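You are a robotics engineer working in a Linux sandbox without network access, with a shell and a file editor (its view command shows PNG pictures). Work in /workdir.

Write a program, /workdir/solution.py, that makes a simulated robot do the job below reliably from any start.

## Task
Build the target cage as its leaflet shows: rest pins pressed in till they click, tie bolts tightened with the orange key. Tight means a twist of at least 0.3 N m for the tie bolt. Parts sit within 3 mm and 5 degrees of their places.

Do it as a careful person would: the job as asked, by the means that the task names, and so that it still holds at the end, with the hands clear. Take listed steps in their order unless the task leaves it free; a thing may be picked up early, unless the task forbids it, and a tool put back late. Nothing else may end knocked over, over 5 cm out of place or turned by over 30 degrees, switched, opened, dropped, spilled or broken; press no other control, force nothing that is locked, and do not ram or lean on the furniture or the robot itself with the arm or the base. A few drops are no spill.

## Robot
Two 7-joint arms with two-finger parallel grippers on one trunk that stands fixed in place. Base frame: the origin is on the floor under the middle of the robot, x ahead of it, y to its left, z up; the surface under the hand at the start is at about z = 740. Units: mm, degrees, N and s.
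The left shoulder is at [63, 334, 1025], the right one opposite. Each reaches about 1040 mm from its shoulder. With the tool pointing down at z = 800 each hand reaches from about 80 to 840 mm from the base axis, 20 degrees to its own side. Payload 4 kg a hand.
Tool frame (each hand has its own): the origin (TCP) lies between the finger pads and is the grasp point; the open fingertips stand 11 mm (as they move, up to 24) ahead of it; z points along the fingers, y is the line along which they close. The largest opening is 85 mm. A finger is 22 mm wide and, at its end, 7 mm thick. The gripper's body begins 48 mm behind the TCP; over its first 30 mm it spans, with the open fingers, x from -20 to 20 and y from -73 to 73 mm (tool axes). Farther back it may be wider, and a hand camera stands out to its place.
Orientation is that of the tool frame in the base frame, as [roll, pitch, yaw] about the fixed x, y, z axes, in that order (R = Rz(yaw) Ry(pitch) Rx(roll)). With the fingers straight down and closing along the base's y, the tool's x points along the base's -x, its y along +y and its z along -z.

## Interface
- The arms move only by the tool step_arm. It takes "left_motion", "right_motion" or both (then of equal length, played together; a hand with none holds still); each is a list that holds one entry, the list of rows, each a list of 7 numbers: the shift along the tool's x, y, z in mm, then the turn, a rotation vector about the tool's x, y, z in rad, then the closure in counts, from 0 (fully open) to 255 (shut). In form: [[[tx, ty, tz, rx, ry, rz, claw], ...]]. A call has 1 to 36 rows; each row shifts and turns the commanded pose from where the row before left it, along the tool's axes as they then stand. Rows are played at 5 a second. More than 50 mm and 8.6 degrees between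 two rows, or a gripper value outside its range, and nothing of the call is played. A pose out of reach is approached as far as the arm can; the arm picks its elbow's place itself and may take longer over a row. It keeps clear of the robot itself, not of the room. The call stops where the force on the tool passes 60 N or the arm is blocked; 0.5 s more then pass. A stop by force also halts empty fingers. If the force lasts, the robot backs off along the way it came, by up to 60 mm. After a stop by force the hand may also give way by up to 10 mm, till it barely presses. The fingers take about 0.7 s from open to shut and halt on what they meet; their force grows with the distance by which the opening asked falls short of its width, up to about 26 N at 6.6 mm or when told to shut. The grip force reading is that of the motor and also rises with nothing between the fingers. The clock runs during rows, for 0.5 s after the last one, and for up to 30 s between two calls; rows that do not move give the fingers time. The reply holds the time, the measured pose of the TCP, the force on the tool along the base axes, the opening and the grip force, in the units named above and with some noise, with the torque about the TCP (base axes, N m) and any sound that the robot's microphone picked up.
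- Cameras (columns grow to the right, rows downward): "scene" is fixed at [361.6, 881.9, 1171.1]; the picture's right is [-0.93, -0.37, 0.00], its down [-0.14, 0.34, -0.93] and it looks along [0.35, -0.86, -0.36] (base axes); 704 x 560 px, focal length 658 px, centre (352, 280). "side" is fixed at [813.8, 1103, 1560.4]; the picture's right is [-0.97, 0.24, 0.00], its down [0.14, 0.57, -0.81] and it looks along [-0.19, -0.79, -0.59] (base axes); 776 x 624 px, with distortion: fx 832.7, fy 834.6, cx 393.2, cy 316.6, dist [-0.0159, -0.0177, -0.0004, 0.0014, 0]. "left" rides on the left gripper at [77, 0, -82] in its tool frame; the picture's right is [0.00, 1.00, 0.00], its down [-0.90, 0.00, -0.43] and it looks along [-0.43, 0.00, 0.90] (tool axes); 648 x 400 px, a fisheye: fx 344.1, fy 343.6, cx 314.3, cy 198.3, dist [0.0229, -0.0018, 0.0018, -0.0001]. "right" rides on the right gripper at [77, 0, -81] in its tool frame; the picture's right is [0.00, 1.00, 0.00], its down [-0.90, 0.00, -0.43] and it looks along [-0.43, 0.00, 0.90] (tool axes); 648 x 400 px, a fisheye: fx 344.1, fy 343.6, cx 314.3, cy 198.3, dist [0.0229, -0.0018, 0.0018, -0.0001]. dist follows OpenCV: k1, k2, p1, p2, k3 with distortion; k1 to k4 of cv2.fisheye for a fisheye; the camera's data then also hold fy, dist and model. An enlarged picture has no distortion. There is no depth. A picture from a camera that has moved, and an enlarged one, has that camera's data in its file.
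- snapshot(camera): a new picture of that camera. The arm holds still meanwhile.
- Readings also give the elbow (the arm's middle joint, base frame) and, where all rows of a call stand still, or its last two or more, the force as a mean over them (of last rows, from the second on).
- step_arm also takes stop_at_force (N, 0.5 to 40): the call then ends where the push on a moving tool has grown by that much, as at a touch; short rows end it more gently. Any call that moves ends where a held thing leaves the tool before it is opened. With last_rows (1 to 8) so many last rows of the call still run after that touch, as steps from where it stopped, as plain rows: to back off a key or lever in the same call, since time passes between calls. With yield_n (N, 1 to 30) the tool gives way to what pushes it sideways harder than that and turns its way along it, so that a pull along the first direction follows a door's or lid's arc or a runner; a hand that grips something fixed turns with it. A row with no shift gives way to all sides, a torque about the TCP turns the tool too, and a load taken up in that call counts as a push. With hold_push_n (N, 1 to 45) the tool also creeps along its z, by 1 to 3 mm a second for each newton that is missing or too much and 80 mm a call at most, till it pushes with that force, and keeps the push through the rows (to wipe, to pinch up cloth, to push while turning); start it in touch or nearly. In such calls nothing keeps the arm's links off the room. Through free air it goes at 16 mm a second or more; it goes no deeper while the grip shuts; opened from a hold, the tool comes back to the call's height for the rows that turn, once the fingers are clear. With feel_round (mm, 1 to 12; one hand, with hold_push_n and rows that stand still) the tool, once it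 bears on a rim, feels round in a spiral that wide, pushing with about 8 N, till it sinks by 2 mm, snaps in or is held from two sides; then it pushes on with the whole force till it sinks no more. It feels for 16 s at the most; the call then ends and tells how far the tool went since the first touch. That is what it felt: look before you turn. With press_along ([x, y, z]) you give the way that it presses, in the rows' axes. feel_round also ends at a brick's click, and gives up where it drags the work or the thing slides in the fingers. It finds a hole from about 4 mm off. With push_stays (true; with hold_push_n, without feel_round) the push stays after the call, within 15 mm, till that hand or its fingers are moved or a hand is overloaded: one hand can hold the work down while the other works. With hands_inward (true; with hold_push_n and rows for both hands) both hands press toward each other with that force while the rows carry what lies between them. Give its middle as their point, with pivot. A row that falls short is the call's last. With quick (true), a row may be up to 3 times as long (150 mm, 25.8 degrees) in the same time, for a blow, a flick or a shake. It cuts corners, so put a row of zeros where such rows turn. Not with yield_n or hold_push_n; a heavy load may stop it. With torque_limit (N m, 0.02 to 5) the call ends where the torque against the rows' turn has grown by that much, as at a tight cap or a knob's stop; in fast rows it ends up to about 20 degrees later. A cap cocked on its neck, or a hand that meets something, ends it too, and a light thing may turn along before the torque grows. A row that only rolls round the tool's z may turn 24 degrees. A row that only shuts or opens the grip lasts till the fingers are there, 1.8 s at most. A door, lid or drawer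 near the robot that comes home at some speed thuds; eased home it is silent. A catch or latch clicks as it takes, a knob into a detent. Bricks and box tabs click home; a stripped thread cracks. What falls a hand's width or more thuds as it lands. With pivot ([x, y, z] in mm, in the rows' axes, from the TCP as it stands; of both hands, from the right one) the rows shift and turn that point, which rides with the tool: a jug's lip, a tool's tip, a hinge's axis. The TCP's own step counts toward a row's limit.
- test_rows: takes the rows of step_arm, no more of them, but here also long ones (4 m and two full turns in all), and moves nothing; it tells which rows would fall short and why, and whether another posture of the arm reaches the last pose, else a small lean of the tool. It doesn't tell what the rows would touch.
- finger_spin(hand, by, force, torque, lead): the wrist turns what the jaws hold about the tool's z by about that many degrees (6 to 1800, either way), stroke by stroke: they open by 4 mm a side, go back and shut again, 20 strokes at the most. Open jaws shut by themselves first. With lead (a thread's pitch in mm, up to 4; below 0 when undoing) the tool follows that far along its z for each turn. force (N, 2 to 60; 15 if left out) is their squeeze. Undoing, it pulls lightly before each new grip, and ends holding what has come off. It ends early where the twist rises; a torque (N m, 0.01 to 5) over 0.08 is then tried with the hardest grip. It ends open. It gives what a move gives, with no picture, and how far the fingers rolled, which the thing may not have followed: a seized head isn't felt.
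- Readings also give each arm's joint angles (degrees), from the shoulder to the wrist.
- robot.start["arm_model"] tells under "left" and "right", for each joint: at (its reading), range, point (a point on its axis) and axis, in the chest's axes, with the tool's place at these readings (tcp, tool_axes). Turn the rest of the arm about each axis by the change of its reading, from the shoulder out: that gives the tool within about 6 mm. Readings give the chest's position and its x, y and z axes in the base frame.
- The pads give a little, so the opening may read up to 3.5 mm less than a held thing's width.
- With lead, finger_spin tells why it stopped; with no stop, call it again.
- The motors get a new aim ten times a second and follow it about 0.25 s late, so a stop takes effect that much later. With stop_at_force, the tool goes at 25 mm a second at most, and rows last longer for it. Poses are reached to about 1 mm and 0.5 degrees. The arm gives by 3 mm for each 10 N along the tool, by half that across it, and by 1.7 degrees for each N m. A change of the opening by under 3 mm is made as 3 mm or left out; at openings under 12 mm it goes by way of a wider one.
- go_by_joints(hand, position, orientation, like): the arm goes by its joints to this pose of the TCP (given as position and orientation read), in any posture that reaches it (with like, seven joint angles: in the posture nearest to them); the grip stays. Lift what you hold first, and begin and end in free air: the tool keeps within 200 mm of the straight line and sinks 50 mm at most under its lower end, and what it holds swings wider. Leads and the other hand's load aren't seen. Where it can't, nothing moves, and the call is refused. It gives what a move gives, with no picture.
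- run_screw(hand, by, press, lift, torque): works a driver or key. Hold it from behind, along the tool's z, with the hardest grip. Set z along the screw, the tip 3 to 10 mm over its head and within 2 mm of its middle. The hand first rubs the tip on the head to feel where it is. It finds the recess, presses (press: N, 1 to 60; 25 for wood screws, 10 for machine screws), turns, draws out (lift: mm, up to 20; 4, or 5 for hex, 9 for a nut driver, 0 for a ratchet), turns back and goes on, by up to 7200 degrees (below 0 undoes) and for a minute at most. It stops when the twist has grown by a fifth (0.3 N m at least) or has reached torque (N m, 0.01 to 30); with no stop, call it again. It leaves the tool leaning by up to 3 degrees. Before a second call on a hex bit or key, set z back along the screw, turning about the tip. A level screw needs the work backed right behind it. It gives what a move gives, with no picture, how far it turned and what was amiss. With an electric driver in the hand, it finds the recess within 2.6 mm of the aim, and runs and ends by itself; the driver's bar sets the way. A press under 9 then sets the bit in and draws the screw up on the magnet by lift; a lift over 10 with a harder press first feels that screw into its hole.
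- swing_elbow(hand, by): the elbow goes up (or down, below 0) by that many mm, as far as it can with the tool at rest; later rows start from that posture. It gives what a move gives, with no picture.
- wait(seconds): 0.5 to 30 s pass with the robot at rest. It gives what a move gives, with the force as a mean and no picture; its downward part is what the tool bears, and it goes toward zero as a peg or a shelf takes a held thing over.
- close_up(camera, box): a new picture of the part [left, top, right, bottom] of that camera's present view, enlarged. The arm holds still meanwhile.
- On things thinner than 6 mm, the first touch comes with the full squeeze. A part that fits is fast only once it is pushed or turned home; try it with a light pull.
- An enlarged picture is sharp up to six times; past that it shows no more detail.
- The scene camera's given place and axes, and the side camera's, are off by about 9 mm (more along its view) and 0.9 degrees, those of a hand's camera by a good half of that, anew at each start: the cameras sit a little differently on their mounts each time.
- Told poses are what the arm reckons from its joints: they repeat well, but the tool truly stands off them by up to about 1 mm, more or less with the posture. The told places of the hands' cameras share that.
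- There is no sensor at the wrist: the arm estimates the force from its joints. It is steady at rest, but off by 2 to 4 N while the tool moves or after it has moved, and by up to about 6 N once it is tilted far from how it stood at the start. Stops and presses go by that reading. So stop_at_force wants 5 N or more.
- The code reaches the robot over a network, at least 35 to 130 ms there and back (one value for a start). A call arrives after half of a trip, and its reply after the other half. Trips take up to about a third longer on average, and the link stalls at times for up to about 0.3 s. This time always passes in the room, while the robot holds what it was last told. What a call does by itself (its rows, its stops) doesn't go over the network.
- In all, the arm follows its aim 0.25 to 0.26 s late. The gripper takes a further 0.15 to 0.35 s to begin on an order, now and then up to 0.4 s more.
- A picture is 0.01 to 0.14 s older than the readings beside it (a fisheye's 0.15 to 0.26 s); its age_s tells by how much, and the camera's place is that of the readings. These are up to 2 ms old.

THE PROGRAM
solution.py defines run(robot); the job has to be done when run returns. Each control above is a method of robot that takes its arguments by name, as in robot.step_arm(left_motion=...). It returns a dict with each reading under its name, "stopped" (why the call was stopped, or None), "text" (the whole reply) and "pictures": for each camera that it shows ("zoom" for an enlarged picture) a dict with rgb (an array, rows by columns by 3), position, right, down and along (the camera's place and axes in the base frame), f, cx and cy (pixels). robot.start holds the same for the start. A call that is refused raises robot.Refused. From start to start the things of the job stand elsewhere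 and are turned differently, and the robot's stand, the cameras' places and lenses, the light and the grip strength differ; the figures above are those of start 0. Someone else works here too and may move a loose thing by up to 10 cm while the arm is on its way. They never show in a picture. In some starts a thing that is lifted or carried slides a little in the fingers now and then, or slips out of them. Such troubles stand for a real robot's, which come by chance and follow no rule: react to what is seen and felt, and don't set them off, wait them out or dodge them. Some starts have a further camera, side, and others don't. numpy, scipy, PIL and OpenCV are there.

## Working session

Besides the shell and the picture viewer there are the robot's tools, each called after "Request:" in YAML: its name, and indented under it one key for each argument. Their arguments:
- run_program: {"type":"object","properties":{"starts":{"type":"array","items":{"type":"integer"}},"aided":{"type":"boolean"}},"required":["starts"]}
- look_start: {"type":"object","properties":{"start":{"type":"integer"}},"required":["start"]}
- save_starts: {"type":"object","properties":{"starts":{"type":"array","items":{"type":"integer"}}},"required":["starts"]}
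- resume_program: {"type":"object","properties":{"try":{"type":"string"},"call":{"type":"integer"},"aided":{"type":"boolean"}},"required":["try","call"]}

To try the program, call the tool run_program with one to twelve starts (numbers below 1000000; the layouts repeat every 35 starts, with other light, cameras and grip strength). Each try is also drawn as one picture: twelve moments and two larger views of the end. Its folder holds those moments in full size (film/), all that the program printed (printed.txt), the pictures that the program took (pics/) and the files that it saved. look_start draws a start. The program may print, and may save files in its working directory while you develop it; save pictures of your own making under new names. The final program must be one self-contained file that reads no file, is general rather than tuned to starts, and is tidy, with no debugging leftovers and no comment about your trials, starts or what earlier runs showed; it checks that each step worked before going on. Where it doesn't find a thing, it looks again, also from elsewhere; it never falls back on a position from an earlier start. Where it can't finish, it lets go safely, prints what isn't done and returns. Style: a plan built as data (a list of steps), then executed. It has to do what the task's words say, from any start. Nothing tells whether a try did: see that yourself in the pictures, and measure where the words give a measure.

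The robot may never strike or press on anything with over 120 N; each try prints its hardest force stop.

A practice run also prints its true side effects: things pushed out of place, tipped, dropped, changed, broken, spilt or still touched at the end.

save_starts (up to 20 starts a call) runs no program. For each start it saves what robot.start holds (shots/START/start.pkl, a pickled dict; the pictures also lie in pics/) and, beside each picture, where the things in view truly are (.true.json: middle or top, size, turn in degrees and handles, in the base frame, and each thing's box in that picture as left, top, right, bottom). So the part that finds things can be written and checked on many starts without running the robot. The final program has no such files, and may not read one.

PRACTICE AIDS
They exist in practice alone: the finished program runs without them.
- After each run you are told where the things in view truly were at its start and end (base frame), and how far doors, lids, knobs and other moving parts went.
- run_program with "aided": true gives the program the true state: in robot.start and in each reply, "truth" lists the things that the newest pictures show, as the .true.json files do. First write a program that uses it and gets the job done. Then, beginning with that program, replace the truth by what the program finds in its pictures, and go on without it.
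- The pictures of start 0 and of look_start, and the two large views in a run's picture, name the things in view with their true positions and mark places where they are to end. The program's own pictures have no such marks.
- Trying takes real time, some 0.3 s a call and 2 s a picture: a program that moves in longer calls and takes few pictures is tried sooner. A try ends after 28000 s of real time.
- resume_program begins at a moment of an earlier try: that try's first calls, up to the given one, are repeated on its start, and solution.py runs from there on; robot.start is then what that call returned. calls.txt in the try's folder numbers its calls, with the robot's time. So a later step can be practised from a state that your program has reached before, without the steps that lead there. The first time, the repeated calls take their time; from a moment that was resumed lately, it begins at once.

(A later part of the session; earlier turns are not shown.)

```bash
cd /workdir; cat src/e_bench.py src/f_routes.py
```

```text
# ---------------------------------------------------------------- kinds of things

@dataclass(eq=False)
class Grip:
    """Where the pads go, the line along which they close, and the width there; in the thing's frame."""
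    point: tuple
    across: np.ndarray
    width: float
    cost: float = 0.0
    leans: tuple = (0, 90)      # how far from plumb the thing's z may be
    headroom: float = None      # how far under the point the fingers may go, if the thing itself sets the limit


@dataclass(eq=False)
class Kind:
    name: str
    shape: Shape
    signs: list = ()            # (channel, shape): what stands out in a picture
    count: int = 1
    attitudes: list = (np.eye(4),)      # how it usually rests
    odd_attitudes: list = ()    # how it may come to rest after a fall
    doubles: list = (np.eye(4),)        # poses in its own frame that have the same signs
    likenesses: list = (np.eye(4),)     # poses in its own frame that leave it as it is
    grips: list = ()
    holes: list = ()            # (kind, pose) of what it can hold
    least_points: int = 0       # how many edge points it takes to tell it from what merely looks like it

    @property
    def is_round(self):
        return len(self.likenesses) > 12

    def rests(self):
        """All the attitudes in which it rests on a level face."""
        return [attitude @ likeness for attitude in self.attitudes if abs(wrap(lean(attitude), 90)) < 5 for likeness in self.likenesses]

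    def resting(self, attitude, z):
        """The pose with this attitude in which it bears on height z, its signs over the origin."""
        middle = carry(attitude, np.vstack([sign.hull for _, sign in self.signs])).mean(0)
        return shifted(attitude, (-middle[0], -middle[1], z - carry(attitude, self.shape.hull)[:, 2].min()))


def discs(centres, radius):
    shape = Shape()
    for centre in centres:
        shape.loft([(centre[2] - 1.5, circle(radius, 12)), (centre[2] + 1.5, circle(radius, 12))], centre=centre[:2])
    return shape.done()


def hole_signs(holes, radius):
    return [(GREY, discs([(x, y, 0) for x, y in holes], radius))]


def turns(axis, angles, about=(0, 0, 0)):
    return [pose(about) @ turn(axis, angle) @ inverse(pose(about)) for angle in angles]


def round_grips(z, width, **more):
    return [Grip((0, 0, z), level(angle), width, **more) for angle in np.arange(0.0, 180, 15)]


def bar_kind(name, half_span, dots, offsets):
    shape = bar_shape(half_span, dots)
    return Kind(name, shape, [(GREY, shape)], 2,
                odd_attitudes=[*turns("x", [90]), *turns("y", (10, 25, 45, 65, 90))], doubles=turns("x", (0, 90, 180, 270)),
                likenesses=[spin @ flip for spin in turns("z", (0, 180)) for flip in turns("x", (0, 180))],
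                grips=[Grip((x, 0, 0), across, width, abs(x) / 40) for x in offsets
                       for across, width in ((level(90.0), 24.0), (UP, BAR_HEIGHT))])


def post_kind():
    shape = post_shape()
    sides = [Grip((0, 0, z), level(angle), width, cost + 0.3 * (z == 0), leans) for z in (10, 0, -10)
             for first, width, cost, leans in ((30, 22.0, 0.0, (0, 90)), (0, 25.0, 0.0, (45, 90)), (0, 25.0, 1.0, (0, 45)))
             for angle in (first, first + 60.0, first + 120.0)]
    return Kind("post", shape, [(GREY, shape)], 8, turns("x", (0, 90, 66)), turns("x", (78, 50, 25)), turns("z", (0, 30, 60, 90)),
                [spin @ flip for spin in turns("z", (0, 120, 240)) for flip in turns("x", (0, 180))],
                sides + [Grip((0, 0, 0), UP, POST_BODY + 2 * SPIGOT, 1.0, (80, 90))])


def pin_kind():
    cap = Shape().lathe([(-11, 7.25), (0, 7.25)]).done()
    return Kind("rest pin", pin_shape(), [(WARM, cap)], 3, turns("y", [89.1]), turns("y", (60, 120, 0)),
                turns("x", range(0, 360, 30), (0, 0, -5.5)), turns("z", range(0, 360, 15)),
                round_grips(-10, 14.5) + round_grips(-24, 13.8, cost=1.0, leans=(20, 90)) +
                [Grip((0, 0, -(PIN_BODY + PIN_STEM) / 2), UP, PIN_BODY + PIN_STEM, 1.5, (80, 90))])


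def bolt_kind():
    shape = bolt_shape()
    return Kind("tie bolt", shape, [(GREY, shape)], 4, turns("y", [87.1]), turns("y", (80, 70, 55, 40, 20)),
                turns("x", (0, 180), (0, 0, -BOLT_LENGTH / 2)), turns("z", range(0, 360, 15)),
                round_grips(-2, 13.0, leans=(0, 15), headroom=5.3) +
                [grip for z in (-35, -60, -90, -125) for grip in round_grips(z, 7.7, cost=0.6 - z / 90, leans=(8, 90))],
                least_points=300)


def key_kind():
    handle = Shape().block(29, 7.8, -10, 10).done()
    return Kind("key", key_shape(), [(WARM, handle)], 1, turns("x", [86.7]), [*turns("x", (60, 110)), *turns("y", (45, 90))],
                turns("x", range(0, 360, 30)), turns("z", (0, 180)),
                [Grip((0, 0, -8), level(90.0), 15.7, leans=(0, 20)), Grip((0, 0, 0), level(0.0), 59.6, 1.0, (20, 90)),
                 *(Grip((x, 0, 0), across, width, 1.5, (20, 90)) for x in (-19, 19) for across, width in ((UP, 20), (level(90.0), 16))),
                 *(grip for z in (-28, -50, -72) for grip in round_grips(z, 6.4, cost=2.0, leans=(20, 90)))])


def leaflet_kind():
    drawing = Shape().add(Shape().block(62, 34, -8, 8).done(), DRAWING).done()
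    return Kind("leaflet", leaflet_shape(), [(WARM, discs(DRAWN_PINS, 5.0)), (GREY, drawing)])


POST, PIN, BOLT, KEY, LEAFLET = post_kind(), pin_kind(), bolt_kind(), key_kind(), leaflet_kind()
LONG_BAR = bar_kind("long bar", 80, (-48, -16, 16, 48), (0, -20, 20, -40, 40, -75, 75))
SHORT_BAR = bar_kind("short bar", 36, (-16, 16), (0, -15, 15, -30, 30, -42, 42))

STOREY = POST_BODY + BAR_HEIGHT
BOLT_TRAVEL, RECESS = 3.7, 4.0
PIN_SEATS = [pose((*hole, PIN_BODY)) for hole in PIN_HOLES]
LOWER_POST_SEATS, UPPER_POST_SEATS = ([pose((*hole, z + POST_BODY / 2)) for hole in CORNER_HOLES] for z in (0, STOREY))
LONG_BAR_SEATS = [pose((0, y, STOREY - BAR_HEIGHT / 2)) for y in (-36, 36)]
SHORT_BAR_SEATS = [upright((x, 0, 2 * STOREY - BAR_HEIGHT / 2), 90) for x in (-80, 80)]
BOLT_SEATS = [pose((*hole, 2 * STOREY + BOLT_WASHER + BOLT_TRAVEL)) for hole in CORNER_HOLES]
CAGE = [(PIN, PIN_SEATS), (POST, LOWER_POST_SEATS), (LONG_BAR, LONG_BAR_SEATS), (POST, UPPER_POST_SEATS),
        (SHORT_BAR, SHORT_BAR_SEATS), (BOLT, BOLT_SEATS)]

PLATE = Kind("plate", plate_shape(), hole_signs(CORNER_HOLES, 7.5) + hole_signs(PIN_HOLES, 4.5) +
             [(WARM, Shape().block(50, 3, -1.5, 1.5, (0, -49)).done())],
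             holes=[(kind, seat) for kind, seats in CAGE for seat in seats] +
             [(KEY, raised(seat, KEY_LENGTH - RECESS - BOLT_TRAVEL / 2)) for seat in BOLT_SEATS])
STAND = Kind("post stand", stand_shape(), hole_signs(STAND_HOLES, 8.0),
             holes=[(POST, pose((*hole, POST_BODY / 2))) for hole in STAND_HOLES])
RACK = Kind("rack", rack_shape(), hole_signs([(0, 0), *RACK_PINS, *RACK_BOLTS], 4.5),
            holes=[(KEY, upright((0, 0, KEY_LENGTH - RACK_DEPTH), 90)), *((PIN, pose((*h, PIN_BODY))) for h in RACK_PINS),
                   *((BOLT, pose((*h, BOLT_LENGTH - RACK_DEPTH))) for h in RACK_BOLTS)])
BOLT_TOP = Kind("head of a tie bolt", bolt_shape(shank=None))
TRAY = Kind("tray", tray_shape())
TRAY_BESIDE_STAND = pose((-45, 229, -STAND_THICKNESS))
PARTS = (KEY, PIN, BOLT, LONG_BAR, SHORT_BAR, POST)
UNSEEN = Kind("room for what is not yet seen", Shape().block(500, 700, 0, 165).block(250, 700, 0, 300, (370, 0)).done())


# ---------------------------------------------------------------- what is known of the bench

@dataclass(eq=False)
class Thing:
    """Its pose counts from the thing that it sits in, if there is one."""
    kind: Kind
    local: np.ndarray
    holder: "Thing" = None
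    seated: bool = False        # seen from close by to be home in the cage
    tight: bool = False
    hemmed_in: bool = False     # the cage is being taken apart to get at it
    stops: int = 0              # how often it was laid down on its way to the cage
    misses: int = 0             # how often the key did not find its recess

    @property
    def pose(self):
        return self.local if self.holder is None else self.holder.pose @ self.local

    @pose.setter
    def pose(self, T):
        self.local = T if self.holder is None else inverse(self.holder.pose) @ T

    @property
    def body(self):
        return self.kind.shape, self.pose


class Relief:
    """The height of the bench at each spot, with the things on it widened by each of three margins."""
    CELL, LOW, SIZE, MARGINS = 1.5, np.array([-150.0, -1050.0]), (900, 1400), (2.0, 5.0, 12.0)

    def __init__(self, table, things):
        self.tops = np.full((len(self.MARGINS), *self.SIZE), table, np.float32)
        for thing in things:
            (row, column), patch = self.patch(thing.kind.shape, thing.pose.round(3).tobytes())
            window = self.tops[:, row:row + patch.shape[1], column:column + patch.shape[2]]
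            np.maximum(window, patch[:, :window.shape[1], :window.shape[2]], out=window)

    @classmethod
    def cells(cls, points):
        return np.clip((points[..., :2] - cls.LOW) / cls.CELL + 0.5, 0, np.array(cls.SIZE) - 1).astype(int)

    @classmethod
    @functools.lru_cache(200)
    def patch(cls, shape, pose_bytes):
        T = np.frombuffer(pose_bytes).reshape(4, 4)
        hull = carry(T, shape.hull)
        low, high = cls.cells(hull.min(0) - 15), cls.cells(hull.max(0) + 15) + 1
        spots = cls.LOW + cls.CELL * np.moveaxis(np.mgrid[low[0]:high[0], low[1]:high[1]], 0, -1)
        top = np.zeros(high - low, np.float32)
        for planes in shape.solids:
            planes = planes @ inverse(T)
            rise = np.where(np.abs(planes[:, 2]) < 1e-6, 1e-6, planes[:, 2])
            heights = -(spots @ planes[:, :2].T + planes[:, 3]) / rise
            roof, floor = heights[..., rise > 0].min(-1), heights[..., rise < 0].max(-1)
            top = np.maximum(top, np.where(roof > floor, roof, 0).astype(np.float32))
        sizes = [2 * round(margin / cls.CELL) + 1 for margin in cls.MARGINS]
        return low, np.array([cv2.dilate(top, cv2.getStructuringElement(cv2.MORPH_ELLIPSE, (k, k))) for k in sizes])

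    def height(self, points, grade):
        cells = self.cells(np.asarray(points))
        return self.tops[grade, cells[..., 0], cells[..., 1]]

    def gap(self, points, grade):
        """How far the points could sink."""
        return np.min(points[..., 2] - self.height(points, grade), -1)

    def room(self, points):
        """How many of the margins the points keep."""
        return sum(self.gap(points, grade) > 0.8 for grade in range(len(self.MARGINS)))


TABLE_GUESS = 740.0


class Bench:
    def __init__(self, things=(), table=TABLE_GUESS):
        self.things, self.table = list(things), table
        self.border = None      # the lines round all that is known to be table

    def overhang(self, points):
        """How far the points lie outside the border."""
        return (points[..., :2] @ self.border[:, :2].T + self.border[:, 2]).max(-1)

    def all(self, kind):
        return [thing for thing in self.things if thing.kind is kind]

    def the(self, kind):
        return next(iter(self.all(kind)), None)

    def parts(self):
        return [thing for thing in self.things if thing.kind.grips]

    def loose(self):
        return [thing for thing in self.parts() if thing.holder is not self.the(PLATE)]

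    def cage(self):
        return [thing for thing in self.parts() if thing.holder is self.the(PLATE)]

    def contents(self, holder, without=()):
        return [(thing.kind, thing.local) for thing in self.things if thing.holder is holder and thing not in without]

    def occupant(self, holder, local):
        return next((thing for thing in self.things if thing.holder is holder and distance(thing.local, local) < 12), None)

    def missing(self, kind):
        return kind.count - len(self.all(kind))

    def family(self, holder):
        return [thing for thing in self.things if holder is not None and holder in (thing, thing.holder)]

    def add(self, kind, local, holder=None):
        self.things.append(Thing(kind, local, holder))
        return self.things[-1]

    def relief(self, without=(), more=()):
        return Relief(self.table, [thing for thing in self.things if thing not in without] + list(more))

    def screens(self, without=()):
        return [thing.body for thing in self.things if thing not in without]

# ---------------------------------------------------------------- ways through the air

HEADROOM = 18.0


def hand_points(opening, closed=None):
    return hand_shape(round(opening), closed and round(closed)).skin(7.0)


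def place_points(tools, points):
    tools = np.asarray(tools)
    return points @ np.swapaxes(tools[..., :3, :3], -1, -2) + tools[..., None, :3, 3]


def roof_over(heights):
    """The lowest arch, without dips, that lies over all the heights."""
    steps = np.arange(len(heights))
    corners = [0]
    while corners[-1] < len(heights) - 1:
        k = corners[-1]
        corners.append(k + 1 + int(np.argmax((heights[k + 1:] - heights[k]) / (steps[k + 1:] - k))))
    return np.interp(steps, corners, heights[corners])


def thinned(poses, step=45.0, swing=8.2):
    """As few of the poses as the length of a row allows; the first one is where the tool stands."""
    kept = [poses[0]]
    for here, following in zip(poses[1:], poses[2:]):
        twist = twist_between(kept[-1], following)
        if np.linalg.norm(twist[:3]) > step or np.degrees(np.linalg.norm(twist[3:])) > swing:
            kept.append(here)
    return kept[1:] + [poses[-1]]


def route(arm, start, goal, relief, points, floor=0.0):
    """(cost, poses): straight up, over everything with no point under floor, and straight down; None if there is none."""
    first, last = arm.heading(start, present=start is arm.aim), arm.heading(goal)
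    half_way = tool_pose((start[:3, 3] + goal[:3, 3]) / 2, (first + last) / 2, (tool_angles(start)[1] + tool_angles(goal)[1]) / 2)
    inward = level(azimuth(arm.shoulder - half_way[:3, 3]))
    best = None
    for pull in (0, 70, 150, 250):
        via = shifted(half_way, inward * pull)
        legs = np.array([start, *between(start, via, 11, 2, first, (first + last) / 2),
                         *between(via, goal, 11, 2, (first + last) / 2, last)])
        swept = place_points(legs, points)
        lifted = floor - swept[..., 2].min(-1)
        for grade, extra in ((2, 0.0), (1, 1.5), (0, 5.0)):
            arch = legs.copy()
            arch[:, 2, 3] = roof_over(legs[:, 2, 3] + np.maximum(np.maximum(HEADROOM - relief.gap(swept, grade), lifted), 0))
            arch = [T for a, b in zip(arch, arch[1:]) for T in between(a, b, 22, 4)]
            top = raised(start, max(0.0, arch[0][2, 3] - start[2, 3]))
            up, down = between(start, top, 40), between(arch[-1], goal, 40)
            length = sum(distance(a, b) for a, b in zip([start, *up, *arch, *down], [*up, *arch, *down]))
            strains = arm.strain(np.array([start, *arch, *down]))
            cost = length / 300 + extra + strains[min(np.isfinite(strains).argmax() + 1, len(arch)):].max()
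            if np.isfinite(cost) and (best is None or cost < best[0]):
                pause = [top] * (distance(start, top) > 5), [arch[-1]] * 2 * (distance(arch[-1], goal) > 5)
                best = cost, (up + pause[0]) * bool(pause[0]) + thinned([top, *arch]) + pause[1] + down
        if best and best[0] < distance(start, goal) / 300 + 2:
            break
    return best


def vantages(arm, point, turns, tilts, span, relief, screens=()):
    """Tool poses, best first, from which the hand's camera sees the point from about span away."""
    outward, options, costs = azimuth(point - arm.shoulder), [], []
    for (i, by), (j, tilt), side, up, far in itertools.product(enumerate(turns), enumerate(tilts), (0, -15, 15, -30, 30),
                                                               (8, -4, 20), (1.0, 1.2, 1.45)):
        axes = tool_pose((0, 0, 0), outward + by, tilt)
        camera = axes @ arm.mount
        sight = camera[:3, :3] @ unit([np.tan(np.radians(side)), -np.tan(np.radians(up)), 1])
        options.append(shifted(axes, point - span * far * sight - camera[:3, 3]))
        costs.append(0.15 * (i + j) + (side / 35) ** 2 + ((up - 8) / 25) ** 2 + 2 * (far - 1))
    costs = costs + arm.strain(np.array(options))
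    for k in np.argsort(costs)[:np.isfinite(costs).sum()]:
        eye = (options[k] @ arm.mount)[:3, 3]
        if relief.gap(carry(options[k], hand_points(arm.asked_opening)), 2) > HEADROOM and \
                not any(hidden(shape, T, eye, point[None], 3.0)[0] for shape, T in screens):
            yield options[k]
```

```bash
cd /workdir; cat src/g_search.py src/h_moves.py
```

```text
# ---------------------------------------------------------------- finding things in pictures

SURE = 0.66
WORK_AREA = (330, 480)


def middle_of(kind, T):
    return carry(T, kind.shape.hull.mean(0))


def lowest(kind, T):
    return carry(T, kind.shape.hull)[:, 2].min()


def tipped(kind, T, angles):
    """T tipped by the angles, lengthwise and sideways; a post also with each of its turns."""
    frame = upright(carry(T, kind.signs[0][1].hull.mean(0)), azimuth(T[:3, 2 if off_plumb(T) > 30 else 0]))
    return [frame @ tip @ inverse(frame) @ T @ double for axis in "xy" for tip in turns(axis, angles)
            for double in (kind.doubles if kind is POST and axis == "y" else [np.eye(4)])]


def best_views(views, kind, T, screens):
    """The views that show the thing, the clearest first."""
    points = carry(T, kind.shape.point[::max(1, len(kind.shape.point) // 30)]) + UP
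    clearness = []
    for view in views:
        shown = view.inside(view.project(points), 5)
        for body in [*screens, *view.screens] if shown.any() else ():
            shown &= ~hidden(*body, view.eye, points, 0)
        clearness.append((shown.mean() > 0.3) * shown.mean() ** 2 * view.focal[0] / np.linalg.norm(points[0] - view.eye))
    return [views[k] for k in np.argsort(clearness)[::-1] if clearness[k]]


def recognise(kind, guesses, views, screens, prior, reach, shape=None):
    """The best fit from any of the guesses: tried on two views, finished on three."""
    views, shape = best_views(views, kind, guesses[0], screens)[:3], shape or kind.shape
    if not views:
        return Fit(guesses[0])
    fits = [fit_apart(shape, guess, views[:2], prior, reach, screens) for guess in guesses]
    most = max(fit.count for fit in fits) + 1
    best = max(fits, key=lambda fit: fit.merit + 0.4 * fit.count / most)
    return best if best.merit < 0.5 or len(views) < 2 else fit_apart(shape, best.pose, views, prior, 2.5, screens)


def make_out(bench, kind, guess, views, thorough):
    """The fit of a part that is about a finger's width from the guess, and may be turned or lean."""
    screens = bench.screens()
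    clear = best_views(views, kind, guess, screens)[:4]
    sights = np.array([view.eye - guess[:3, 3] for view in clear])
    if not clear or angle_between(sights, sights[0]).max() < 12:
        return Fit(guess)

    def refined(T):
        return recognise(kind, [T @ double for double in kind.doubles], clear, screens, spread(3, 3, 5, 10), 3.0)

    rough = fit_shape(kind.shape, guess, clear, spread(8, 5, 10, 20), 10.0, screens, rough=True)
    fit = refined(rough.pose) if rough.support > 0.5 else Fit(guess)
    if thorough and fit.merit < SURE:
        starts = [shifted(guess, 10 * level(angle)) for angle in np.arange(0.0, 360, 60)]
        starts += tipped(kind, guess, (-22, 22))
        near = max((fit_shape(kind.shape, T, clear[:2], spread(8, 4, 12, 15), 8.0, screens) for T in starts), key=Fit.weight)
        fit = refined(near.pose) if near.support > 0.4 else fit
    if (0.42 if thorough else SURE) < fit.merit < 0.8:
        starts = tipped(kind, fit.pose, (-24, -12, 0, 12, 24))
        starts += [raised(T, bench.table - lowest(kind, T)) for T in starts]
        near = max((fit_shape(kind.shape, T, clear[:2], spread(5, 4, 8, 10), 4.0, screens) for T in starts), key=Fit.weight)
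        fit = max(fit, refined(near.pose), key=lambda fit: fit.merit)
    return fit


def assembly(kind, contents):
    """One shape for a thing and the (kind, pose) pairs that sit in it."""
    shape = Shape(play=0.9).add(kind.shape, np.eye(4))
    for other, local in contents:
        shape.add(other.shape, local)
    return shape.done()


def find_fixture(bench, kind, views, frame, halves, yaws, contents=(), slack=1.0):
    """Where a thing that lies flat on the table is; None if the views don't show it. slack widens all doubts."""
    base = pose((0, 0, bench.table - kind.shape.hull[:, 2].min()))
    signs = [(channel, sign, base @ local) for k, local in [(kind, np.eye(4)), *contents] for channel, sign in k.signs]
    screens = bench.screens(without=bench.family(bench.the(kind)))
    chart = Chart(views, frame, halves, [body for body in screens if body[0] is not LEAFLET.shape], 3.0)
    prior = spread(8, 2 * slack, 0.3 * slack, 5)
    for _, T in chart.peaks(signs, yaws, 3):
        guesses = [T @ base @ turn("z", angle) for angle in (0, -3, 3)]
        guesses += [shifted(T @ base, unit((T @ base)[:3, 3] - views[0].eye) * far * slack)
                    for far in (-4, -2, 2, 4) if slack > 1]
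        fit = recognise(kind, guesses, views, screens, prior, 6.0, assembly(kind, contents))
        if fit.merit > 0.6:
            return upright((*fit.pose[:2, 3], (fit.pose if slack > 1 else base)[2, 3]), yaw_of(fit.pose))
    return None


def find_tray(bench, views):
    """Adds the tray, if the views show it beside the stand."""
    guesses = [bench.the(STAND).pose @ half @ TRAY_BESIDE_STAND for half in turns("z", (0, 180))]
    fits = [recognise(TRAY, [guess], views, bench.screens(), spread(8, 0.3, 0.1, 3), 8.0) for guess in guesses]
    fit = max(fits, key=Fit.weight)
    if DEBUG: DEBUG("tray", fit.merit, fit.count, fit.pose[:3, 3])
    if fit.merit > 0.5:
        bench.add(TRAY, upright((*fit.pose[:2, 3], bench.table), yaw_of(fit.pose)))


def overlaps(kind, T, things):
    """Whether the core of a part at T lies inside one of the things."""
    core = carry(T, 0.6 * kind.shape.corners[0] + 0.4 * kind.shape.middles[0])
    core = np.vstack([core, core.mean(0)])
    return any(np.mean((carry(inverse(thing.pose), core) @ planes[:, :3].T + planes[:, 3]).max(1) < 0) > 0.2
               for thing in things for planes in thing.kind.shape.solids)


def find_parts(bench, kind, views, frame, halves, thorough, shunned):
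    """Adds parts of this kind that the views show and the bench lacks; thorough also tries odd places and attitudes."""
    chart = Chart(views, frame, halves, [thing.body for thing in bench.parts() + list(shunned)])
    bars = {round(thing.pose[2, 3] + BAR_HEIGHT / 2 - bench.table) for thing in bench.cage() if thing.kind is LONG_BAR}
    levels = (0, PLATE_THICKNESS, RACK_THICKNESS, *bars) if thorough else (0,)
    trials = [(attitude, z) for attitude in kind.attitudes for z in levels]
    trials += [(attitude, 0) for attitude in kind.odd_attitudes if thorough]
    candidates = []
    for attitude, z in trials:
        rest = kind.resting(attitude, bench.table + z)
        radius = max(np.linalg.norm(carry(rest, sign.hull)[:, :2], axis=1).max() for _, sign in kind.signs)
        yaws = np.arange(0, 360 if lean(attitude) % 90 else 180, 400 / radius)
        signs = [(channel, sign, rest) for channel, sign in kind.signs]
        candidates += [(score, T @ rest) for score, T in chart.peaks(signs, yaws, 10 + 2 * bench.missing(kind))]
    failures = 0
    for score, T in sorted(candidates, key=lambda candidate: -candidate[0]):
        if not bench.missing(kind) or score < 0.15 or failures > 40:
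            break
        if overlaps(kind, T, bench.parts() + bench.all(LEAFLET)):
            continue
        fit = make_out(bench, kind, T, views, thorough)
        if DEBUG: DEBUG(kind, score, T, fit)
        sunk = bench.table - lowest(kind, fit.pose)
        if fit.merit > SURE and fit.count > kind.least_points and sunk < 4 and not overlaps(kind, fit.pose, bench.things):
            bench.add(kind, raised(standing(fit.pose), sunk * (sunk > -3)))
        else:
            failures += 1


def fit_in_hole(bench, holder, kind, local, views):
    """The fit of a part that sits about at this pose in the holder, or None. A bolt or the key may lean in its hole."""
    T, sunk = holder.pose @ local, kind is BOLT and holder.kind is PLATE
    if bench.occupant(holder, local) or overlaps(kind, T, bench.parts()) != sunk:
        return None
    spins = turns("z", range(0, 180, 30) if kind in (POST, KEY) else [0])
    tip = pose((T[0, 3], T[1, 3], lowest(kind, T) + 10))
    leans = [tip @ aligned(np.eye(4), UP + level(angle) * 5.5 / distance(tip, T)) @ inverse(tip) @ T
             for angle in np.arange(0.0, 360, 45) if kind in (BOLT, KEY) and not sunk]
    least = 0.38 if sunk else SURE - (0.05 if holder.kind is PLATE else 0.15)
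    for guesses in filter(None, ([T], leans)):
        guesses = [guess @ spin for guess in guesses for spin in spins]
        fit = recognise(BOLT_TOP if sunk else kind, guesses, views, bench.screens(), spread(2, 1.5, 2, 15), 3.0)
        if DEBUG: DEBUG(kind, 0, T, fit)
        if fit.merit > least and distance(fit.pose, T) < 11 and abs(fit.pose[2, 3] - T[2, 3]) < 4.5:
            return fit
    return None


def find_in_holes(bench, holder, views):
    """Adds the missing parts that sit in the holder, the plainest to see first."""
    found = [(fit, kind, local) for kind, local in holder.kind.holes
             if bench.missing(kind) and (fit := fit_in_hole(bench, holder, kind, local, views))]
    for fit, kind, local in sorted(found, key=lambda entry: -entry[0].weight()):
        if bench.missing(kind):
            seen = inverse(holder.pose) @ fit.pose
            bench.add(kind, local if kind is PIN else raised(seen, (local - seen)[2, 3] * (holder.kind is not PLATE)), holder)


def standing(T):
    """T made plumb, if it nearly is."""
    return aligned(T, UP * np.sign(T[2, 2])) if off_plumb(T) < 5 else T


def laid_flat(kind, T):
    """T tipped into the nearest attitude in which the part can rest."""
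    up = min((rest[2, :3] for rest in kind.rests), key=lambda up: angle_between(up, T[2, :3]))
    middle = pose(carry(T, kind.signs[0][1].hull.mean(0)))
    return middle @ inverse(aligned(np.eye(4), T[:3, :3] @ up)) @ inverse(middle) @ T


def settled(bench, kind, T):
    """T as the part would rest on the table or on a fixture's top; None if it is far from that."""
    flat = laid_flat(kind, T)
    sunk = min((bench.table + z - lowest(kind, flat) for z in (0, PLATE_THICKNESS, RACK_THICKNESS)), key=abs)
    return raised(flat, sunk) if angle_between(flat[2, :3], T[2, :3]) < 12 and abs(sunk) < 5 else None


def rests_on(upper, lower):
    """Whether one part of the cage is stacked over the other."""
    low, high = (carry(thing.local, thing.kind.shape.hull) for thing in (lower, upper))
    return high[:, 2].max() > low[:, 2].max() + 5 and np.all(low.min(0)[:2] < high.max(0)[:2]) and \
        np.all(high.min(0)[:2] < low.max(0)[:2])


def check_fixture(bench, thing, views):
    """Follows a fixture that was moved; False if the views should show it and don't."""
    kind, contents = thing.kind, bench.contents(thing)
    screens = bench.screens(without=bench.family(thing))
    if len(best_views(views, kind, thing.pose, screens)) < min(2, len(views)):
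        return True
    fit = recognise(kind, [thing.pose], views, screens, spread(3, 1, 0.2, 2), 4.0, assembly(kind, contents))
    found = upright((*fit.pose[:2, 3], thing.pose[2, 3]), yaw_of(fit.pose))
    if fit.merit < 0.6:
        found = find_fixture(bench, kind, views, thing.pose, (280, 280), yaw_of(thing.pose) + np.arange(-45, 46, 3), contents)
    if found is not None:
        thing.pose = found
    return found is not None


def review(bench, views, frame, thorough):
    """Brings the bench up to date with the views: follows what was moved, forgets what is gone, adds what is missing."""
    for kind, heading in ((PLATE, 0), (RACK, 0), (LEAFLET, -90), (STAND, 0)):
        if bench.the(kind):
            check_fixture(bench, bench.the(kind), views)
            continue
        yaws = yaw_of(frame) + heading + (np.arange(-180, 180, 3) if thorough else np.arange(-42, 43, 3))
        T = find_fixture(bench, kind, views, frame, WORK_AREA, yaws, kind.holes if kind is RACK else ())
        if T is not None:
            bench.add(kind, T)
    if bench.the(STAND) and not bench.the(TRAY):
        find_tray(bench, views)
    confirmed = []
    for thing in sorted(bench.parts(), key=lambda thing: -thing.pose[2, 3]):
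        screens = bench.screens([thing])
        covered = thing.seated and (thing.kind is PIN or any(rests_on(other, thing) for other in confirmed))
        if not covered and len(best_views(views, thing.kind, thing.pose, screens)) > 1:
            fit = recognise(thing.kind, [thing.pose], views, screens, spread(2, 1.5, 2, 8), 3.0)
            if DEBUG: DEBUG("check", thing.kind.name, thing.pose[:3, 3], fit.merit, distance(fit.pose, thing.pose))
            if fit.merit < SURE - 0.12 or distance(fit.pose, thing.pose) > 5:
                bench.things.remove(thing)
                continue
        confirmed += [thing] * thing.seated
    for holder in bench.all(RACK) + bench.all(STAND) + bench.all(PLATE):
        find_in_holes(bench, holder, views)
    dark = bench.all(RACK) + bench.all(TRAY)
    for kind, (care, shunned) in itertools.product(PARTS, [(False, dark), (True, dark), (True, [])][:3 if thorough else 1]):
        if bench.missing(kind):
            find_parts(bench, kind, views, frame, WORK_AREA, care, shunned)


# ---------------------------------------------------------------- choosing how to take and put a part

TILTS = np.arange(-35.0, 66, 5)
ROOM_COSTS = (np.inf, 1.5, 0.3, 0.0)
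TAKE_PLAY, NARROW_PLAY, RELEASE_PLAY = 12, 6, 9       # by how much the fingers stand wider than the part


@dataclass
class Hold:
    """A way to take a part: the grip, the hand's turn from it, its tilt, and how far the pads are off its point."""
    grip: Grip
    way: float
    tilt: float
    shift: float = 0.0

    def tool(self, kind, T):
        """The tool's pose for a part at T: the pads as deep as its floor allows. None if that is too little."""
        point = carry(T, self.grip.point)
        headroom = self.grip.headroom or point[2] - lowest(kind, T) - 2.0
        cos, sin = np.cos(np.radians(self.tilt)), np.sin(np.radians(self.tilt))
        side = 11 - (11 - np.clip(1.5 * headroom / (cos + abs(sin)), 5, 11)) * min(1.0, abs(self.tilt) / 15)
        depth = min(11.0, (headroom - side * abs(sin)) / cos)
        pads = pose((np.sign(sin) * (side - 11) + self.shift, 0, finger_tip(self.grip.width) - depth))
        heading = azimuth(T[:3, :3] @ self.grip.across) + self.way
        return tool_pose(point, heading, self.tilt) @ inverse(pads) if depth > 2.2 else None

    def held(self, T, tool):
        """The part's pose in the tool frame, once the pads have squared it."""
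        local = inverse(tool) @ T
        across, point = local[:3, :3] @ self.grip.across, carry(local, self.grip.point)
        squaring = twisted(np.eye(4), np.r_[0, 0, 0, np.cross(across, (0, np.sign(across[1]), 0))])
        return pose(point * (1, 0, 1)) @ squaring @ inverse(pose(point)) @ local


@dataclass
class Move:
    cost: float
    arm: Arm
    thing: Thing
    hold: Hold
    take: np.ndarray
    place: tuple
    put: np.ndarray
    opening: float      # on the way to the part


def pose_of(place):
    """A place is a holder and a pose that counts from it, or None and a pose in the base frame."""
    holder, local = place
    return local if holder is None else holder.pose @ local


def ways_to_take(kind, T, tilts=TILTS):
    """(hold, tool pose, pose in the hand) for a part at T."""
    return known_ways(kind, T.tobytes(), tuple(tilts))


@functools.lru_cache(64)
def known_ways(kind, pose_bytes, tilts):
    T, ways, slack = np.frombuffer(pose_bytes).reshape(4, 4), [], 0.14 if kind.is_round else 0.28
    grips = [grip for grip in kind.grips
             if abs(T[2, :3] @ grip.across) < slack and grip.leans[0] <= off_plumb(T) <= grip.leans[1]]
    for hold in itertools.starmap(Hold, itertools.product(grips, (90, -90), tilts)):
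        tool = hold.tool(kind, T)
        if tool is not None and fits_in_hand(kind, held := hold.held(T, tool)):
            ways.append((hold, tool, held))
    return ways


def fits_in_hand(kind, held):
    x, _, z = carry(held, kind.shape.skin(7.0)).T
    return np.all(z > np.maximum(-72, -22 - 0.8 * np.maximum(np.abs(x) - 25, 0)))


def girth(kind, held, tool, width):
    """By how much more than the width the fingers have to open to pass what stands out over them."""
    x, y, z = carry(held, kind.shape.skin(7.0)).T
    drop = (z - finger_tip(width)) / tool[2, 2]
    below = x - drop * tool[2, 0]
    over = y[(drop > 0) & (np.minimum(x, below) < 11) & (np.maximum(x, below) > -11)]
    return 2 * np.abs(over).max() - width if len(over) and np.ptp(over) > width + 4 else 0.0


def inside(things, points, margin):
    """Which of the points lie in any of the things, grown by the margin."""
    found = np.zeros(len(points), bool)
    for thing in things:
        shape, local = thing.kind.shape, carry(inverse(thing.pose), points)
        for planes, middle, radius in zip(shape.solids, shape.middles, shape.radii):
            near = np.flatnonzero(np.linalg.norm(local - middle, axis=1) < radius + abs(margin))
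            found[near] |= (local[near] @ planes[:, :3].T + planes[:, 3]).max(1) < margin
    return found


def covers(bench, thing, shift=0.0):
    """The parts under which a loose part lies, or would lie after a shift."""
    points, above = carry(raised(thing.pose, 2), thing.kind.shape.skin(7.0)) + shift, thing.pose[:3, 3] + 5000 * UP
    return [other for other in bench.parts() if other is not thing and not thing.holder and
            (under := hidden(*other.body, above, points, -1.5)).any() and not inside([other], points[under], 0).all()]


def room_cost(relief, tool, width, play):
    hand = hand_shape(round(width + play), round(width))
    if relief.gap(carry(tool, hand.hull), 0) < 0.8:
        return np.inf
    return ROOM_COSTS[relief.room(carry(tool, hand.skin(7.0)))]


def posture_costs(arm, tools, lift):
    """Strain and awkwardness of tool poses from which the hand has to rise by lift."""
    tilt = np.degrees(np.arcsin(np.clip(tools[..., 2, 0], -1, 1)))
    fit = (np.abs(tools[..., 2, 1]) < 0.3) & (tools[..., 2, 2] < -0.3) & (tilt > -40)
    lifted = tools.copy()
    lifted[..., 2, 3] += lift
    costs = np.full(fit.shape, np.inf)
    costs[fit] = np.maximum(arm.strain(tools[fit]), arm.strain(lifted[fit])) + ((tilt[fit] - 12) / 55) ** 2
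    return costs + 0.25 * (np.abs(tilt - 39) < 12)


def entry_depth(relief, kind, T):
    """How far above T a part first meets what it sits in or on."""
    return max(0.0, -float(relief.gap(carry(T, kind.shape.skin(3.0)), 0)))


def moves(bench, arms, thing, places, without=(), tilts=TILTS):
    """Ways, the best first, for the (arm, cost) pairs to bring the thing to one of the places."""
    kind, ways = thing.kind, ways_to_take(thing.kind, thing.pose, tilts)
    others = Relief(bench.table, [other for other in bench.loose() if other is not thing and other not in without])
    goals = [pose_of(place) for place in places]
    free = [k for k, goal in enumerate(goals) if others.gap(carry(raised(goal, 3), kind.shape.skin(7.0)), 0) > 0]
    if not ways or not free or set(covers(bench, thing)) - set(without):
        return
    relief = bench.relief([thing, *without])
    takes, helds = (np.array([way[k] for way in ways]) for k in (1, 2))
    puts = np.array([goals[k] for k in free])[:, None] @ np.linalg.inv(helds)
    lifts = [entry_depth(relief, kind, T) + 45 for T in (thing.pose, goals[free[0]])]
    awkward = np.array([way[0].grip.cost for way in ways])
    bounds = np.array([cost + awkward + posture_costs(arm, takes, lifts[0]) + posture_costs(arm, puts, lifts[1])
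                       for arm, cost in arms])
    known, queue = {}, []

    def room(tool, w, play):
        """The cost of the room for the hand, and its opening there."""
        width = ways[w][0].grip.width
        key = tool.round(1).tobytes(), width, play
        if key not in known:
            play += girth(kind, helds[w], tool, width)
            known[key] = room_cost(relief, tool, width, play), min(width + play, WIDE_OPEN)
        return known[key]

    for flat in np.argsort(bounds, axis=None)[:np.isfinite(bounds).sum()]:
        a, g, w = np.unravel_index(flat, bounds.shape)
        while queue and queue[0][0] <= bounds[a, g, w]:
            yield heapq.heappop(queue)[2]
        cost, opening = room(takes[w], w, TAKE_PLAY)
        if cost > 1:
            narrow_cost, narrow = room(takes[w], w, NARROW_PLAY)
            cost, opening = min((cost, opening), (narrow_cost + 0.6, narrow))
        if np.isfinite(cost):
            cost += bounds[a, g, w] + room(puts[g, w], w, RELEASE_PLAY)[0]
        if np.isfinite(cost):
            move = Move(cost, arms[a][0], thing, ways[w][0], takes[w], places[free[g]], puts[g, w], opening)
            heapq.heappush(queue, (cost, flat, move))
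    yield from (entry[2] for entry in sorted(queue))


def places_at(holder, kind, local, spins=None):
    return [(holder, local @ likeness) for likeness in spins or kind.likenesses]


def free_holes(bench, kind):
    """Places in the rack or the stand where a part of this kind can wait."""
    spins = [spin @ flip for spin in turns("z", range(0, 360, 30)) for flip in turns("x", (0, 180))] if kind is POST else None
    return [place for holder in bench.all(RACK) + bench.all(STAND) for other, local in holder.kind.holes
            if other is kind and bench.occupant(holder, local) is None for place in places_at(holder, kind, local, spins)]


def free_spots(bench, thing, relief, count=30):
    """Places on the table or the stand, between the fixtures and away from the plate, where the thing can lie for a while."""
    kind, plate = thing.kind, bench.the(PLATE)
    rest = kind.resting(max(kind.rests, key=lambda T: T[2, :3] @ thing.pose[2, :3]), 0)
    outline = carry(rest, kind.shape.skin(7.0)) * (1, 1, 0)
    grid = plate.pose[:2, 3] + np.mgrid[-400:401:20, -400:401:20].reshape(2, -1).T
    grid = grid[bench.overhang(grid) < -15]
    options = []
    for yaw in range(0, 180, 15):
        points = carry(turn("z", yaw), outline[:: max(1, len(outline) // 60)]) + np.c_[grid, np.zeros(len(grid))][:, None]
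        floor = relief.height(points, 0).min(1)
        to_plate = np.maximum(np.abs(carry(inverse(plate.pose), points)[..., :2]) - (100, 55), 0)
        to_plate = np.linalg.norm(to_plate, axis=-1).min(1)
        on_table = bench.overhang(points).max(1) < 0
        clear = sum(relief.height(points + 14 * level(angle), 2).max(1) < floor + 1 for angle in range(0, 360, 45))
        usable = on_table & (relief.height(points, 2).max(1) < floor + 1) & (floor < bench.table + STAND_THICKNESS + 1) & (to_plate > 50)
        costs = (8 - clear) / 3 - np.minimum(to_plate, 110) / 40 + np.linalg.norm(grid - thing.pose[:2, 3], axis=1) / 400
        options += [(costs[k], upright((*grid[k], floor[k]), yaw)) for k in np.flatnonzero(usable)]
    chosen = []
    for _, T in sorted(options, key=lambda option: option[0]):
        if len(chosen) < count and all(distance(T, S) > 45 or abs(wrap(yaw_of(T) - yaw_of(S), 180)) > 20 for S in chosen):
            chosen.append(T)
    return [(None, T @ half @ rest) for T in chosen for half in turns("z", (0, 180))]
```

```bash
cd /workdir; cat src/i_looking.py
```

```text
# ---------------------------------------------------------------- moving about and looking

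# Spots to look at, from the plate's middle (outward, left), with the hand's turn from outward and its tilt.
SURVEY = [(-170, -130, 0, 25), (-20, -190, -45, 25), (30, -20, 0, 50), (-20, -20, 70, 45), (-130, 30, 55, 20),
          (-190, 190, 0, 25), (-10, 130, -70, 45), (110, 230, 0, 45), (-10, 260, 45, 25), (-100, 90, -50, 15)]
WIDER_SURVEY = [(160, 300, 25, 55), (-120, 300, -60, 35), (60, 140, 30, 35), (-250, 60, 0, 10), (-200, -220, 50, 35),
                (60, -250, 10, 50), (90, 20, -45, 40), (-60, 420, 0, 35), (170, 420, -20, 50), (-80, -330, -20, 30)]
# Views of the plate by which a camera is seated: the turns and tilts that will do for each.
FAR_SIGHTS = [((-80, -60, -40), (25, 15, 35)), ((-30, -10), (35, 25)), ((0, 15, -15), (55, 48)), ((30, 10, -10), (0, 10, 20)),
              ((80, 60, 40), (25, 15, 35))]
CLOSE_SIGHTS = [((-85, -65, -45, -25), (20, 30, 10)), ((0, 15, -15), (50, 40)), ((85, 65, 45, 25), (20, 30, 10))]
LOWEST_TRAVEL = 68.0


class Lookout:
    """Moves the arms through free air and keeps the bench up to date with what their cameras show."""

    def __init__(self, robot):
        self.robot, self.bench = robot, Bench()
        self.arms = [Arm(robot, "right"), Arm(robot, "left")]
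        self.usable, self.active, self.home = self.arms, None, None
        self.focus, self.is_sure = None, False      # where the work was last, and whether all is known since

    def relief(self, without=()):
        """With room for the things that are still to be found."""
        return self.bench.relief(without, [Thing(UNSEEN, self.bench_frame())] * bool(self.lacking()))

    def bench_frame(self):
        """On the table where the plate first stood, x pointing away from the robot."""
        return upright((*self.home[:2, 3], self.bench.table), azimuth(self.home[:3, 3]))

    def way_to(self, arm, goal, opening):
        points = hand_points(max(opening, arm.opening), min(opening, arm.opening))
        if arm.load:
            points = np.vstack([points, carry(arm.held, arm.load.kind.shape.skin(7.0))])
        way = route(arm, arm.aim, goal, self.relief([arm.load]), points, self.bench.table + LOWEST_TRAVEL)
        return way and way[1]

    def call_on(self, arm):
        if self.active is not arm:
            self.park(next(other for other in self.arms if other is not arm))
            self.active = arm

    def can_reach(self, arm, goal, opening, onward=()):
        """The way to the goal, if the arm can follow it and then the onward poses; it unwinds the arm if that helps."""
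        if not self.way_to(arm, goal, opening):
            return None
        self.call_on(arm)
        for last_try in (not arm.is_wound, True):
            way = self.way_to(arm, goal, opening)
            if way and arm.can_follow([*way, *onward]):
                return way
            if last_try:
                return None
            self.unwind(arm)

    def travel(self, arm, goal, opening=None):
        """Goes there over all things, with the other arm out of the way; False if the arm can't."""
        way = self.can_reach(arm, goal, arm.opening if opening is None else opening)
        if not way:
            return False
        there = arm.glide(way, opening)
        if not there and not arm.reading["stopped"] and distance(arm.aim, goal) < 25:
            there = arm.glide(between(arm.aim, goal, 10, 3))
        if arm.reading["stopped"]:
            raise Trouble(f"the {arm.name} arm did not get through: {arm.reading['stopped']}")
        return there

    def park(self, arm):
        if not arm.is_resting:
            way = self.way_to(arm, arm.rest, arm.opening)
            if not (way and arm.can_follow(way) and arm.glide(way)):
                self.unwind(arm)
        if not arm.is_resting:
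            raise Trouble(f"the {arm.name} arm finds no way back to its resting place")

    def unwind(self, arm):
        """Back to the resting pose and the easy posture by the joints, from high up."""
        height = self.bench.table + 330 - arm.aim[2, 3]
        if height > 15:
            inward = level(azimuth(arm.shoulder - arm.aim[:3, 3]))
            low = raised(arm.aim, min(height, 100))
            ways = [between(arm.aim, low) + between(low, shifted(arm.aim, UP * height + inward * pull)) for pull in (0, 80, 160)]
            arm.glide(next(filter(arm.can_follow, ways), ways[-1]))
        if DEBUG: DEBUG("unwind", arm.name, arm.reading[arm.name + "_joint angles"], arm.aim[:3, 3])
        for outward in (None, 10, 60):
            if outward is not None:
                arm.swing_to(tool_pose(arm.shoulder + level(arm.side * outward) * 400 + UP * 130, arm.side * outward))
            if arm.swing_to(arm.rest):
                break
            if DEBUG: DEBUG("no swing", outward)

    def watch(self, arms, point, turns, tilts, span, points=None, screens=()):
        """(arm, view) of the point by the first of the arms that gets to see it; None if none does."""
        for arm in arms:
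            for goal in itertools.islice(vantages(arm, point, turns, tilts, span, self.relief(), screens), 5):
                if self.travel(arm, goal, WIDE_OPEN):
                    return arm, arm.look(points)
        return None

    def watch_spots(self, spots):
        """(arm, view) for each spot that can be seen; the arm that is out goes first."""
        points = [carry(self.bench_frame(), (x, y, 20)) for x, y, _, _ in spots]
        orders = [sorted(self.usable, key=lambda arm: np.linalg.norm(point - arm.shoulder) + arm.side * (60 - y))
                  for point, (_, y, _, _) in zip(points, spots)]
        seen = []
        for arms, point, (_, _, by, tilt) in sorted(zip(orders, points, spots), key=lambda job: job[0][0] is not self.active):
            seen.append(self.watch(arms, point, (by, 0.7 * by, 0.4 * by), (tilt, tilt + 10, tilt + 20), 320))
        return [sight for sight in seen if sight]

    def find_plate(self):
        """Roughly, from the pictures at the start, else from where the arms can look."""
        def views():
            pictures = self.robot.start["pictures"]
            yield from (View(pictures[name]) for name in ("right", "left", "side", "scene") if name in pictures)
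            for arm, heading in itertools.product(self.arms, (0, -40, 40)):
                arm.glide(between(arm.aim, tool_pose(arm.shoulder + level(heading) * 430 + UP * 90, heading, 20)))
                yield arm.look()

        for view in views():
            T = find_fixture(self.bench, PLATE, [view], pose((550, -100, 0)), (450, 750), range(0, 360, 5), slack=5)
            if T is not None:
                self.home = self.bench.add(PLATE, T).pose
                self.usable = [arm for arm in self.arms if np.linalg.norm((T[:3, 3] - arm.shoulder)[:2]) < 900]
                return
        raise Trouble("the base plate is not to be seen")

    def sight_plate(self, arm, turns, tilts, span):
        """(view, fit) of the bare plate, or None."""
        plate = self.bench.the(PLATE)
        yaws = yaw_of(plate.pose) + np.arange(-44, 45, 4)
        sight = self.watch([arm], plate.pose[:3, 3], turns, tilts, span, carry(plate.pose, 1.15 * PLATE.shape.hull))
        if sight is None:
            return None
        view, screens = sight[1], self.bench.screens([plate])
        T = find_fixture(self.bench, PLATE, [view], plate.pose, (170, 130), yaws, slack=4)
        if T is not None:
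            fit = fit_shape(PLATE.shape, T, [view], spread(6, 10, 1, 3), 6.0, screens)
            fit = fit_shape(PLATE.shape, fit.pose, [view], spread(10, 10, 2, 5), 2.0, screens)
            if DEBUG: DEBUG("sight", fit)
            if fit.merit > 0.7 and fit.count > 150:
                return view, fit
        T = find_fixture(self.bench, PLATE, [arm.look()], plate.pose, (260, 220), yaws, slack=4)
        plate.pose = plate.pose if T is None else T
        return None

    def seat_camera(self, arm, sights, span):
        """Works out how the arm's camera sits; gives the plate's pose as this arm finds it, or None."""
        sightings = []
        for _ in range(2):
            sightings += filter(None, [self.sight_plate(arm, turns, tilts, span) for turns, tilts in sights])
            while len(sightings) > len(sights) // 2 + 0.5:
                correction, mounting, T, discords = seat_camera(sightings, arm.mounting)
                if DEBUG: DEBUG("seat", arm, correction, T, discords)
                if max(discords) < 8:
                    arm.mount, arm.mounting = arm.mount @ correction, mounting
                    return T
                del sightings[int(np.argmax(discords))]
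        return None

    def seat_cameras(self, sights, span):
        """Seats the cameras and makes the arms agree on the plate's place; gives the arms for which that worked."""
        plate, seated = self.bench.the(PLATE), []
        for arm in sorted(self.usable, key=lambda arm: arm is not self.active):
            T = self.seat_camera(arm, sights, span)
            if T is None:
                continue
            if seated and distance(plate.pose, T) < 6:
                arm.shift_frame(plate.pose[:3, 3] - T[:3, 3])
            else:
                plate.pose, self.bench.table = upright(T[:3, 3], yaw_of(T)), T[2, 3] - PLATE_THICKNESS
            seated.append(arm)
        return seated

    def survey(self):
        """Finds all things, and how the cameras sit on the hands."""
        self.bench = Bench()
        self.find_plate()
        for arm in self.arms:
            self.unwind(arm)
        self.usable = self.seat_cameras(FAR_SIGHTS, 300)
        if not self.usable:
            raise Trouble("no camera gets a good view of the plate")
        views = [view for _, view in self.watch_spots(SURVEY)]
        self.search(views, WIDER_SURVEY)
        self.seat_cameras(CLOSE_SIGHTS, 185)
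        self.home = self.bench.the(PLATE).pose
        flat = [thing for thing in self.bench.things if thing.kind in (PLATE, RACK, STAND, LONG_BAR, SHORT_BAR)]
        self.bench.border = ConvexHull(np.vstack([carry(thing.pose, thing.kind.shape.hull)[:, :2] for thing in flat])).equations
        self.is_sure = True

    def has_surveyed(self):
        return self.bench.border is not None

    def lacking(self):
        return [kind for kind in (RACK, LEAFLET, *PARTS) if self.bench.missing(kind)]

    def search(self, views, spots, point=None):
        """Goes over the views, and then over more and more of the spots, till nothing is missing.

        The spots near the point come first; without one, those near where the missing thing belongs.
        """
        review(self.bench, views, self.bench_frame(), False)
        if self.lacking():
            review(self.bench, views, self.bench_frame(), True)
        while self.lacking() and spots:
            keepers = [thing for thing in self.bench.all(RACK) + self.bench.all(STAND) if self.lacking()[0] in dict(thing.kind.holes)]
            near = point if point is not None else (keepers[0].pose if keepers else self.home)[:3, 3]
            near = carry(inverse(self.bench_frame()), near)[:2]
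            spots = sorted(spots, key=lambda spot: np.linalg.norm(spot[:2] - near))
            views, spots = views + [view for _, view in self.watch_spots(spots[:4])], spots[4:]
            review(self.bench, views, self.bench_frame(), True)
        if self.lacking():
            raise Trouble("not to be found: " + ", ".join(kind.name for kind in self.lacking()))

    def look_again(self, point):
        """After a surprise: looks round the point, and farther if anything is missing then."""
        arms = sorted(self.usable, key=lambda arm: arm is not self.active)
        x, y, _ = carry(inverse(self.bench_frame()), point)
        point = carry(self.bench_frame(), (min(x, 110), y, 25))
        sights = [self.watch(arms, point, (by, 0.6 * by, 0.3 * by), (tilt, tilt + 12, tilt + 24), 280)
                  for by, tilt in ((-65, 35), (0, 45), (0, 10), (65, 35))]
        self.search([view for _, view in filter(None, sights)], SURVEY + WIDER_SURVEY, point)
        self.is_sure = True
```

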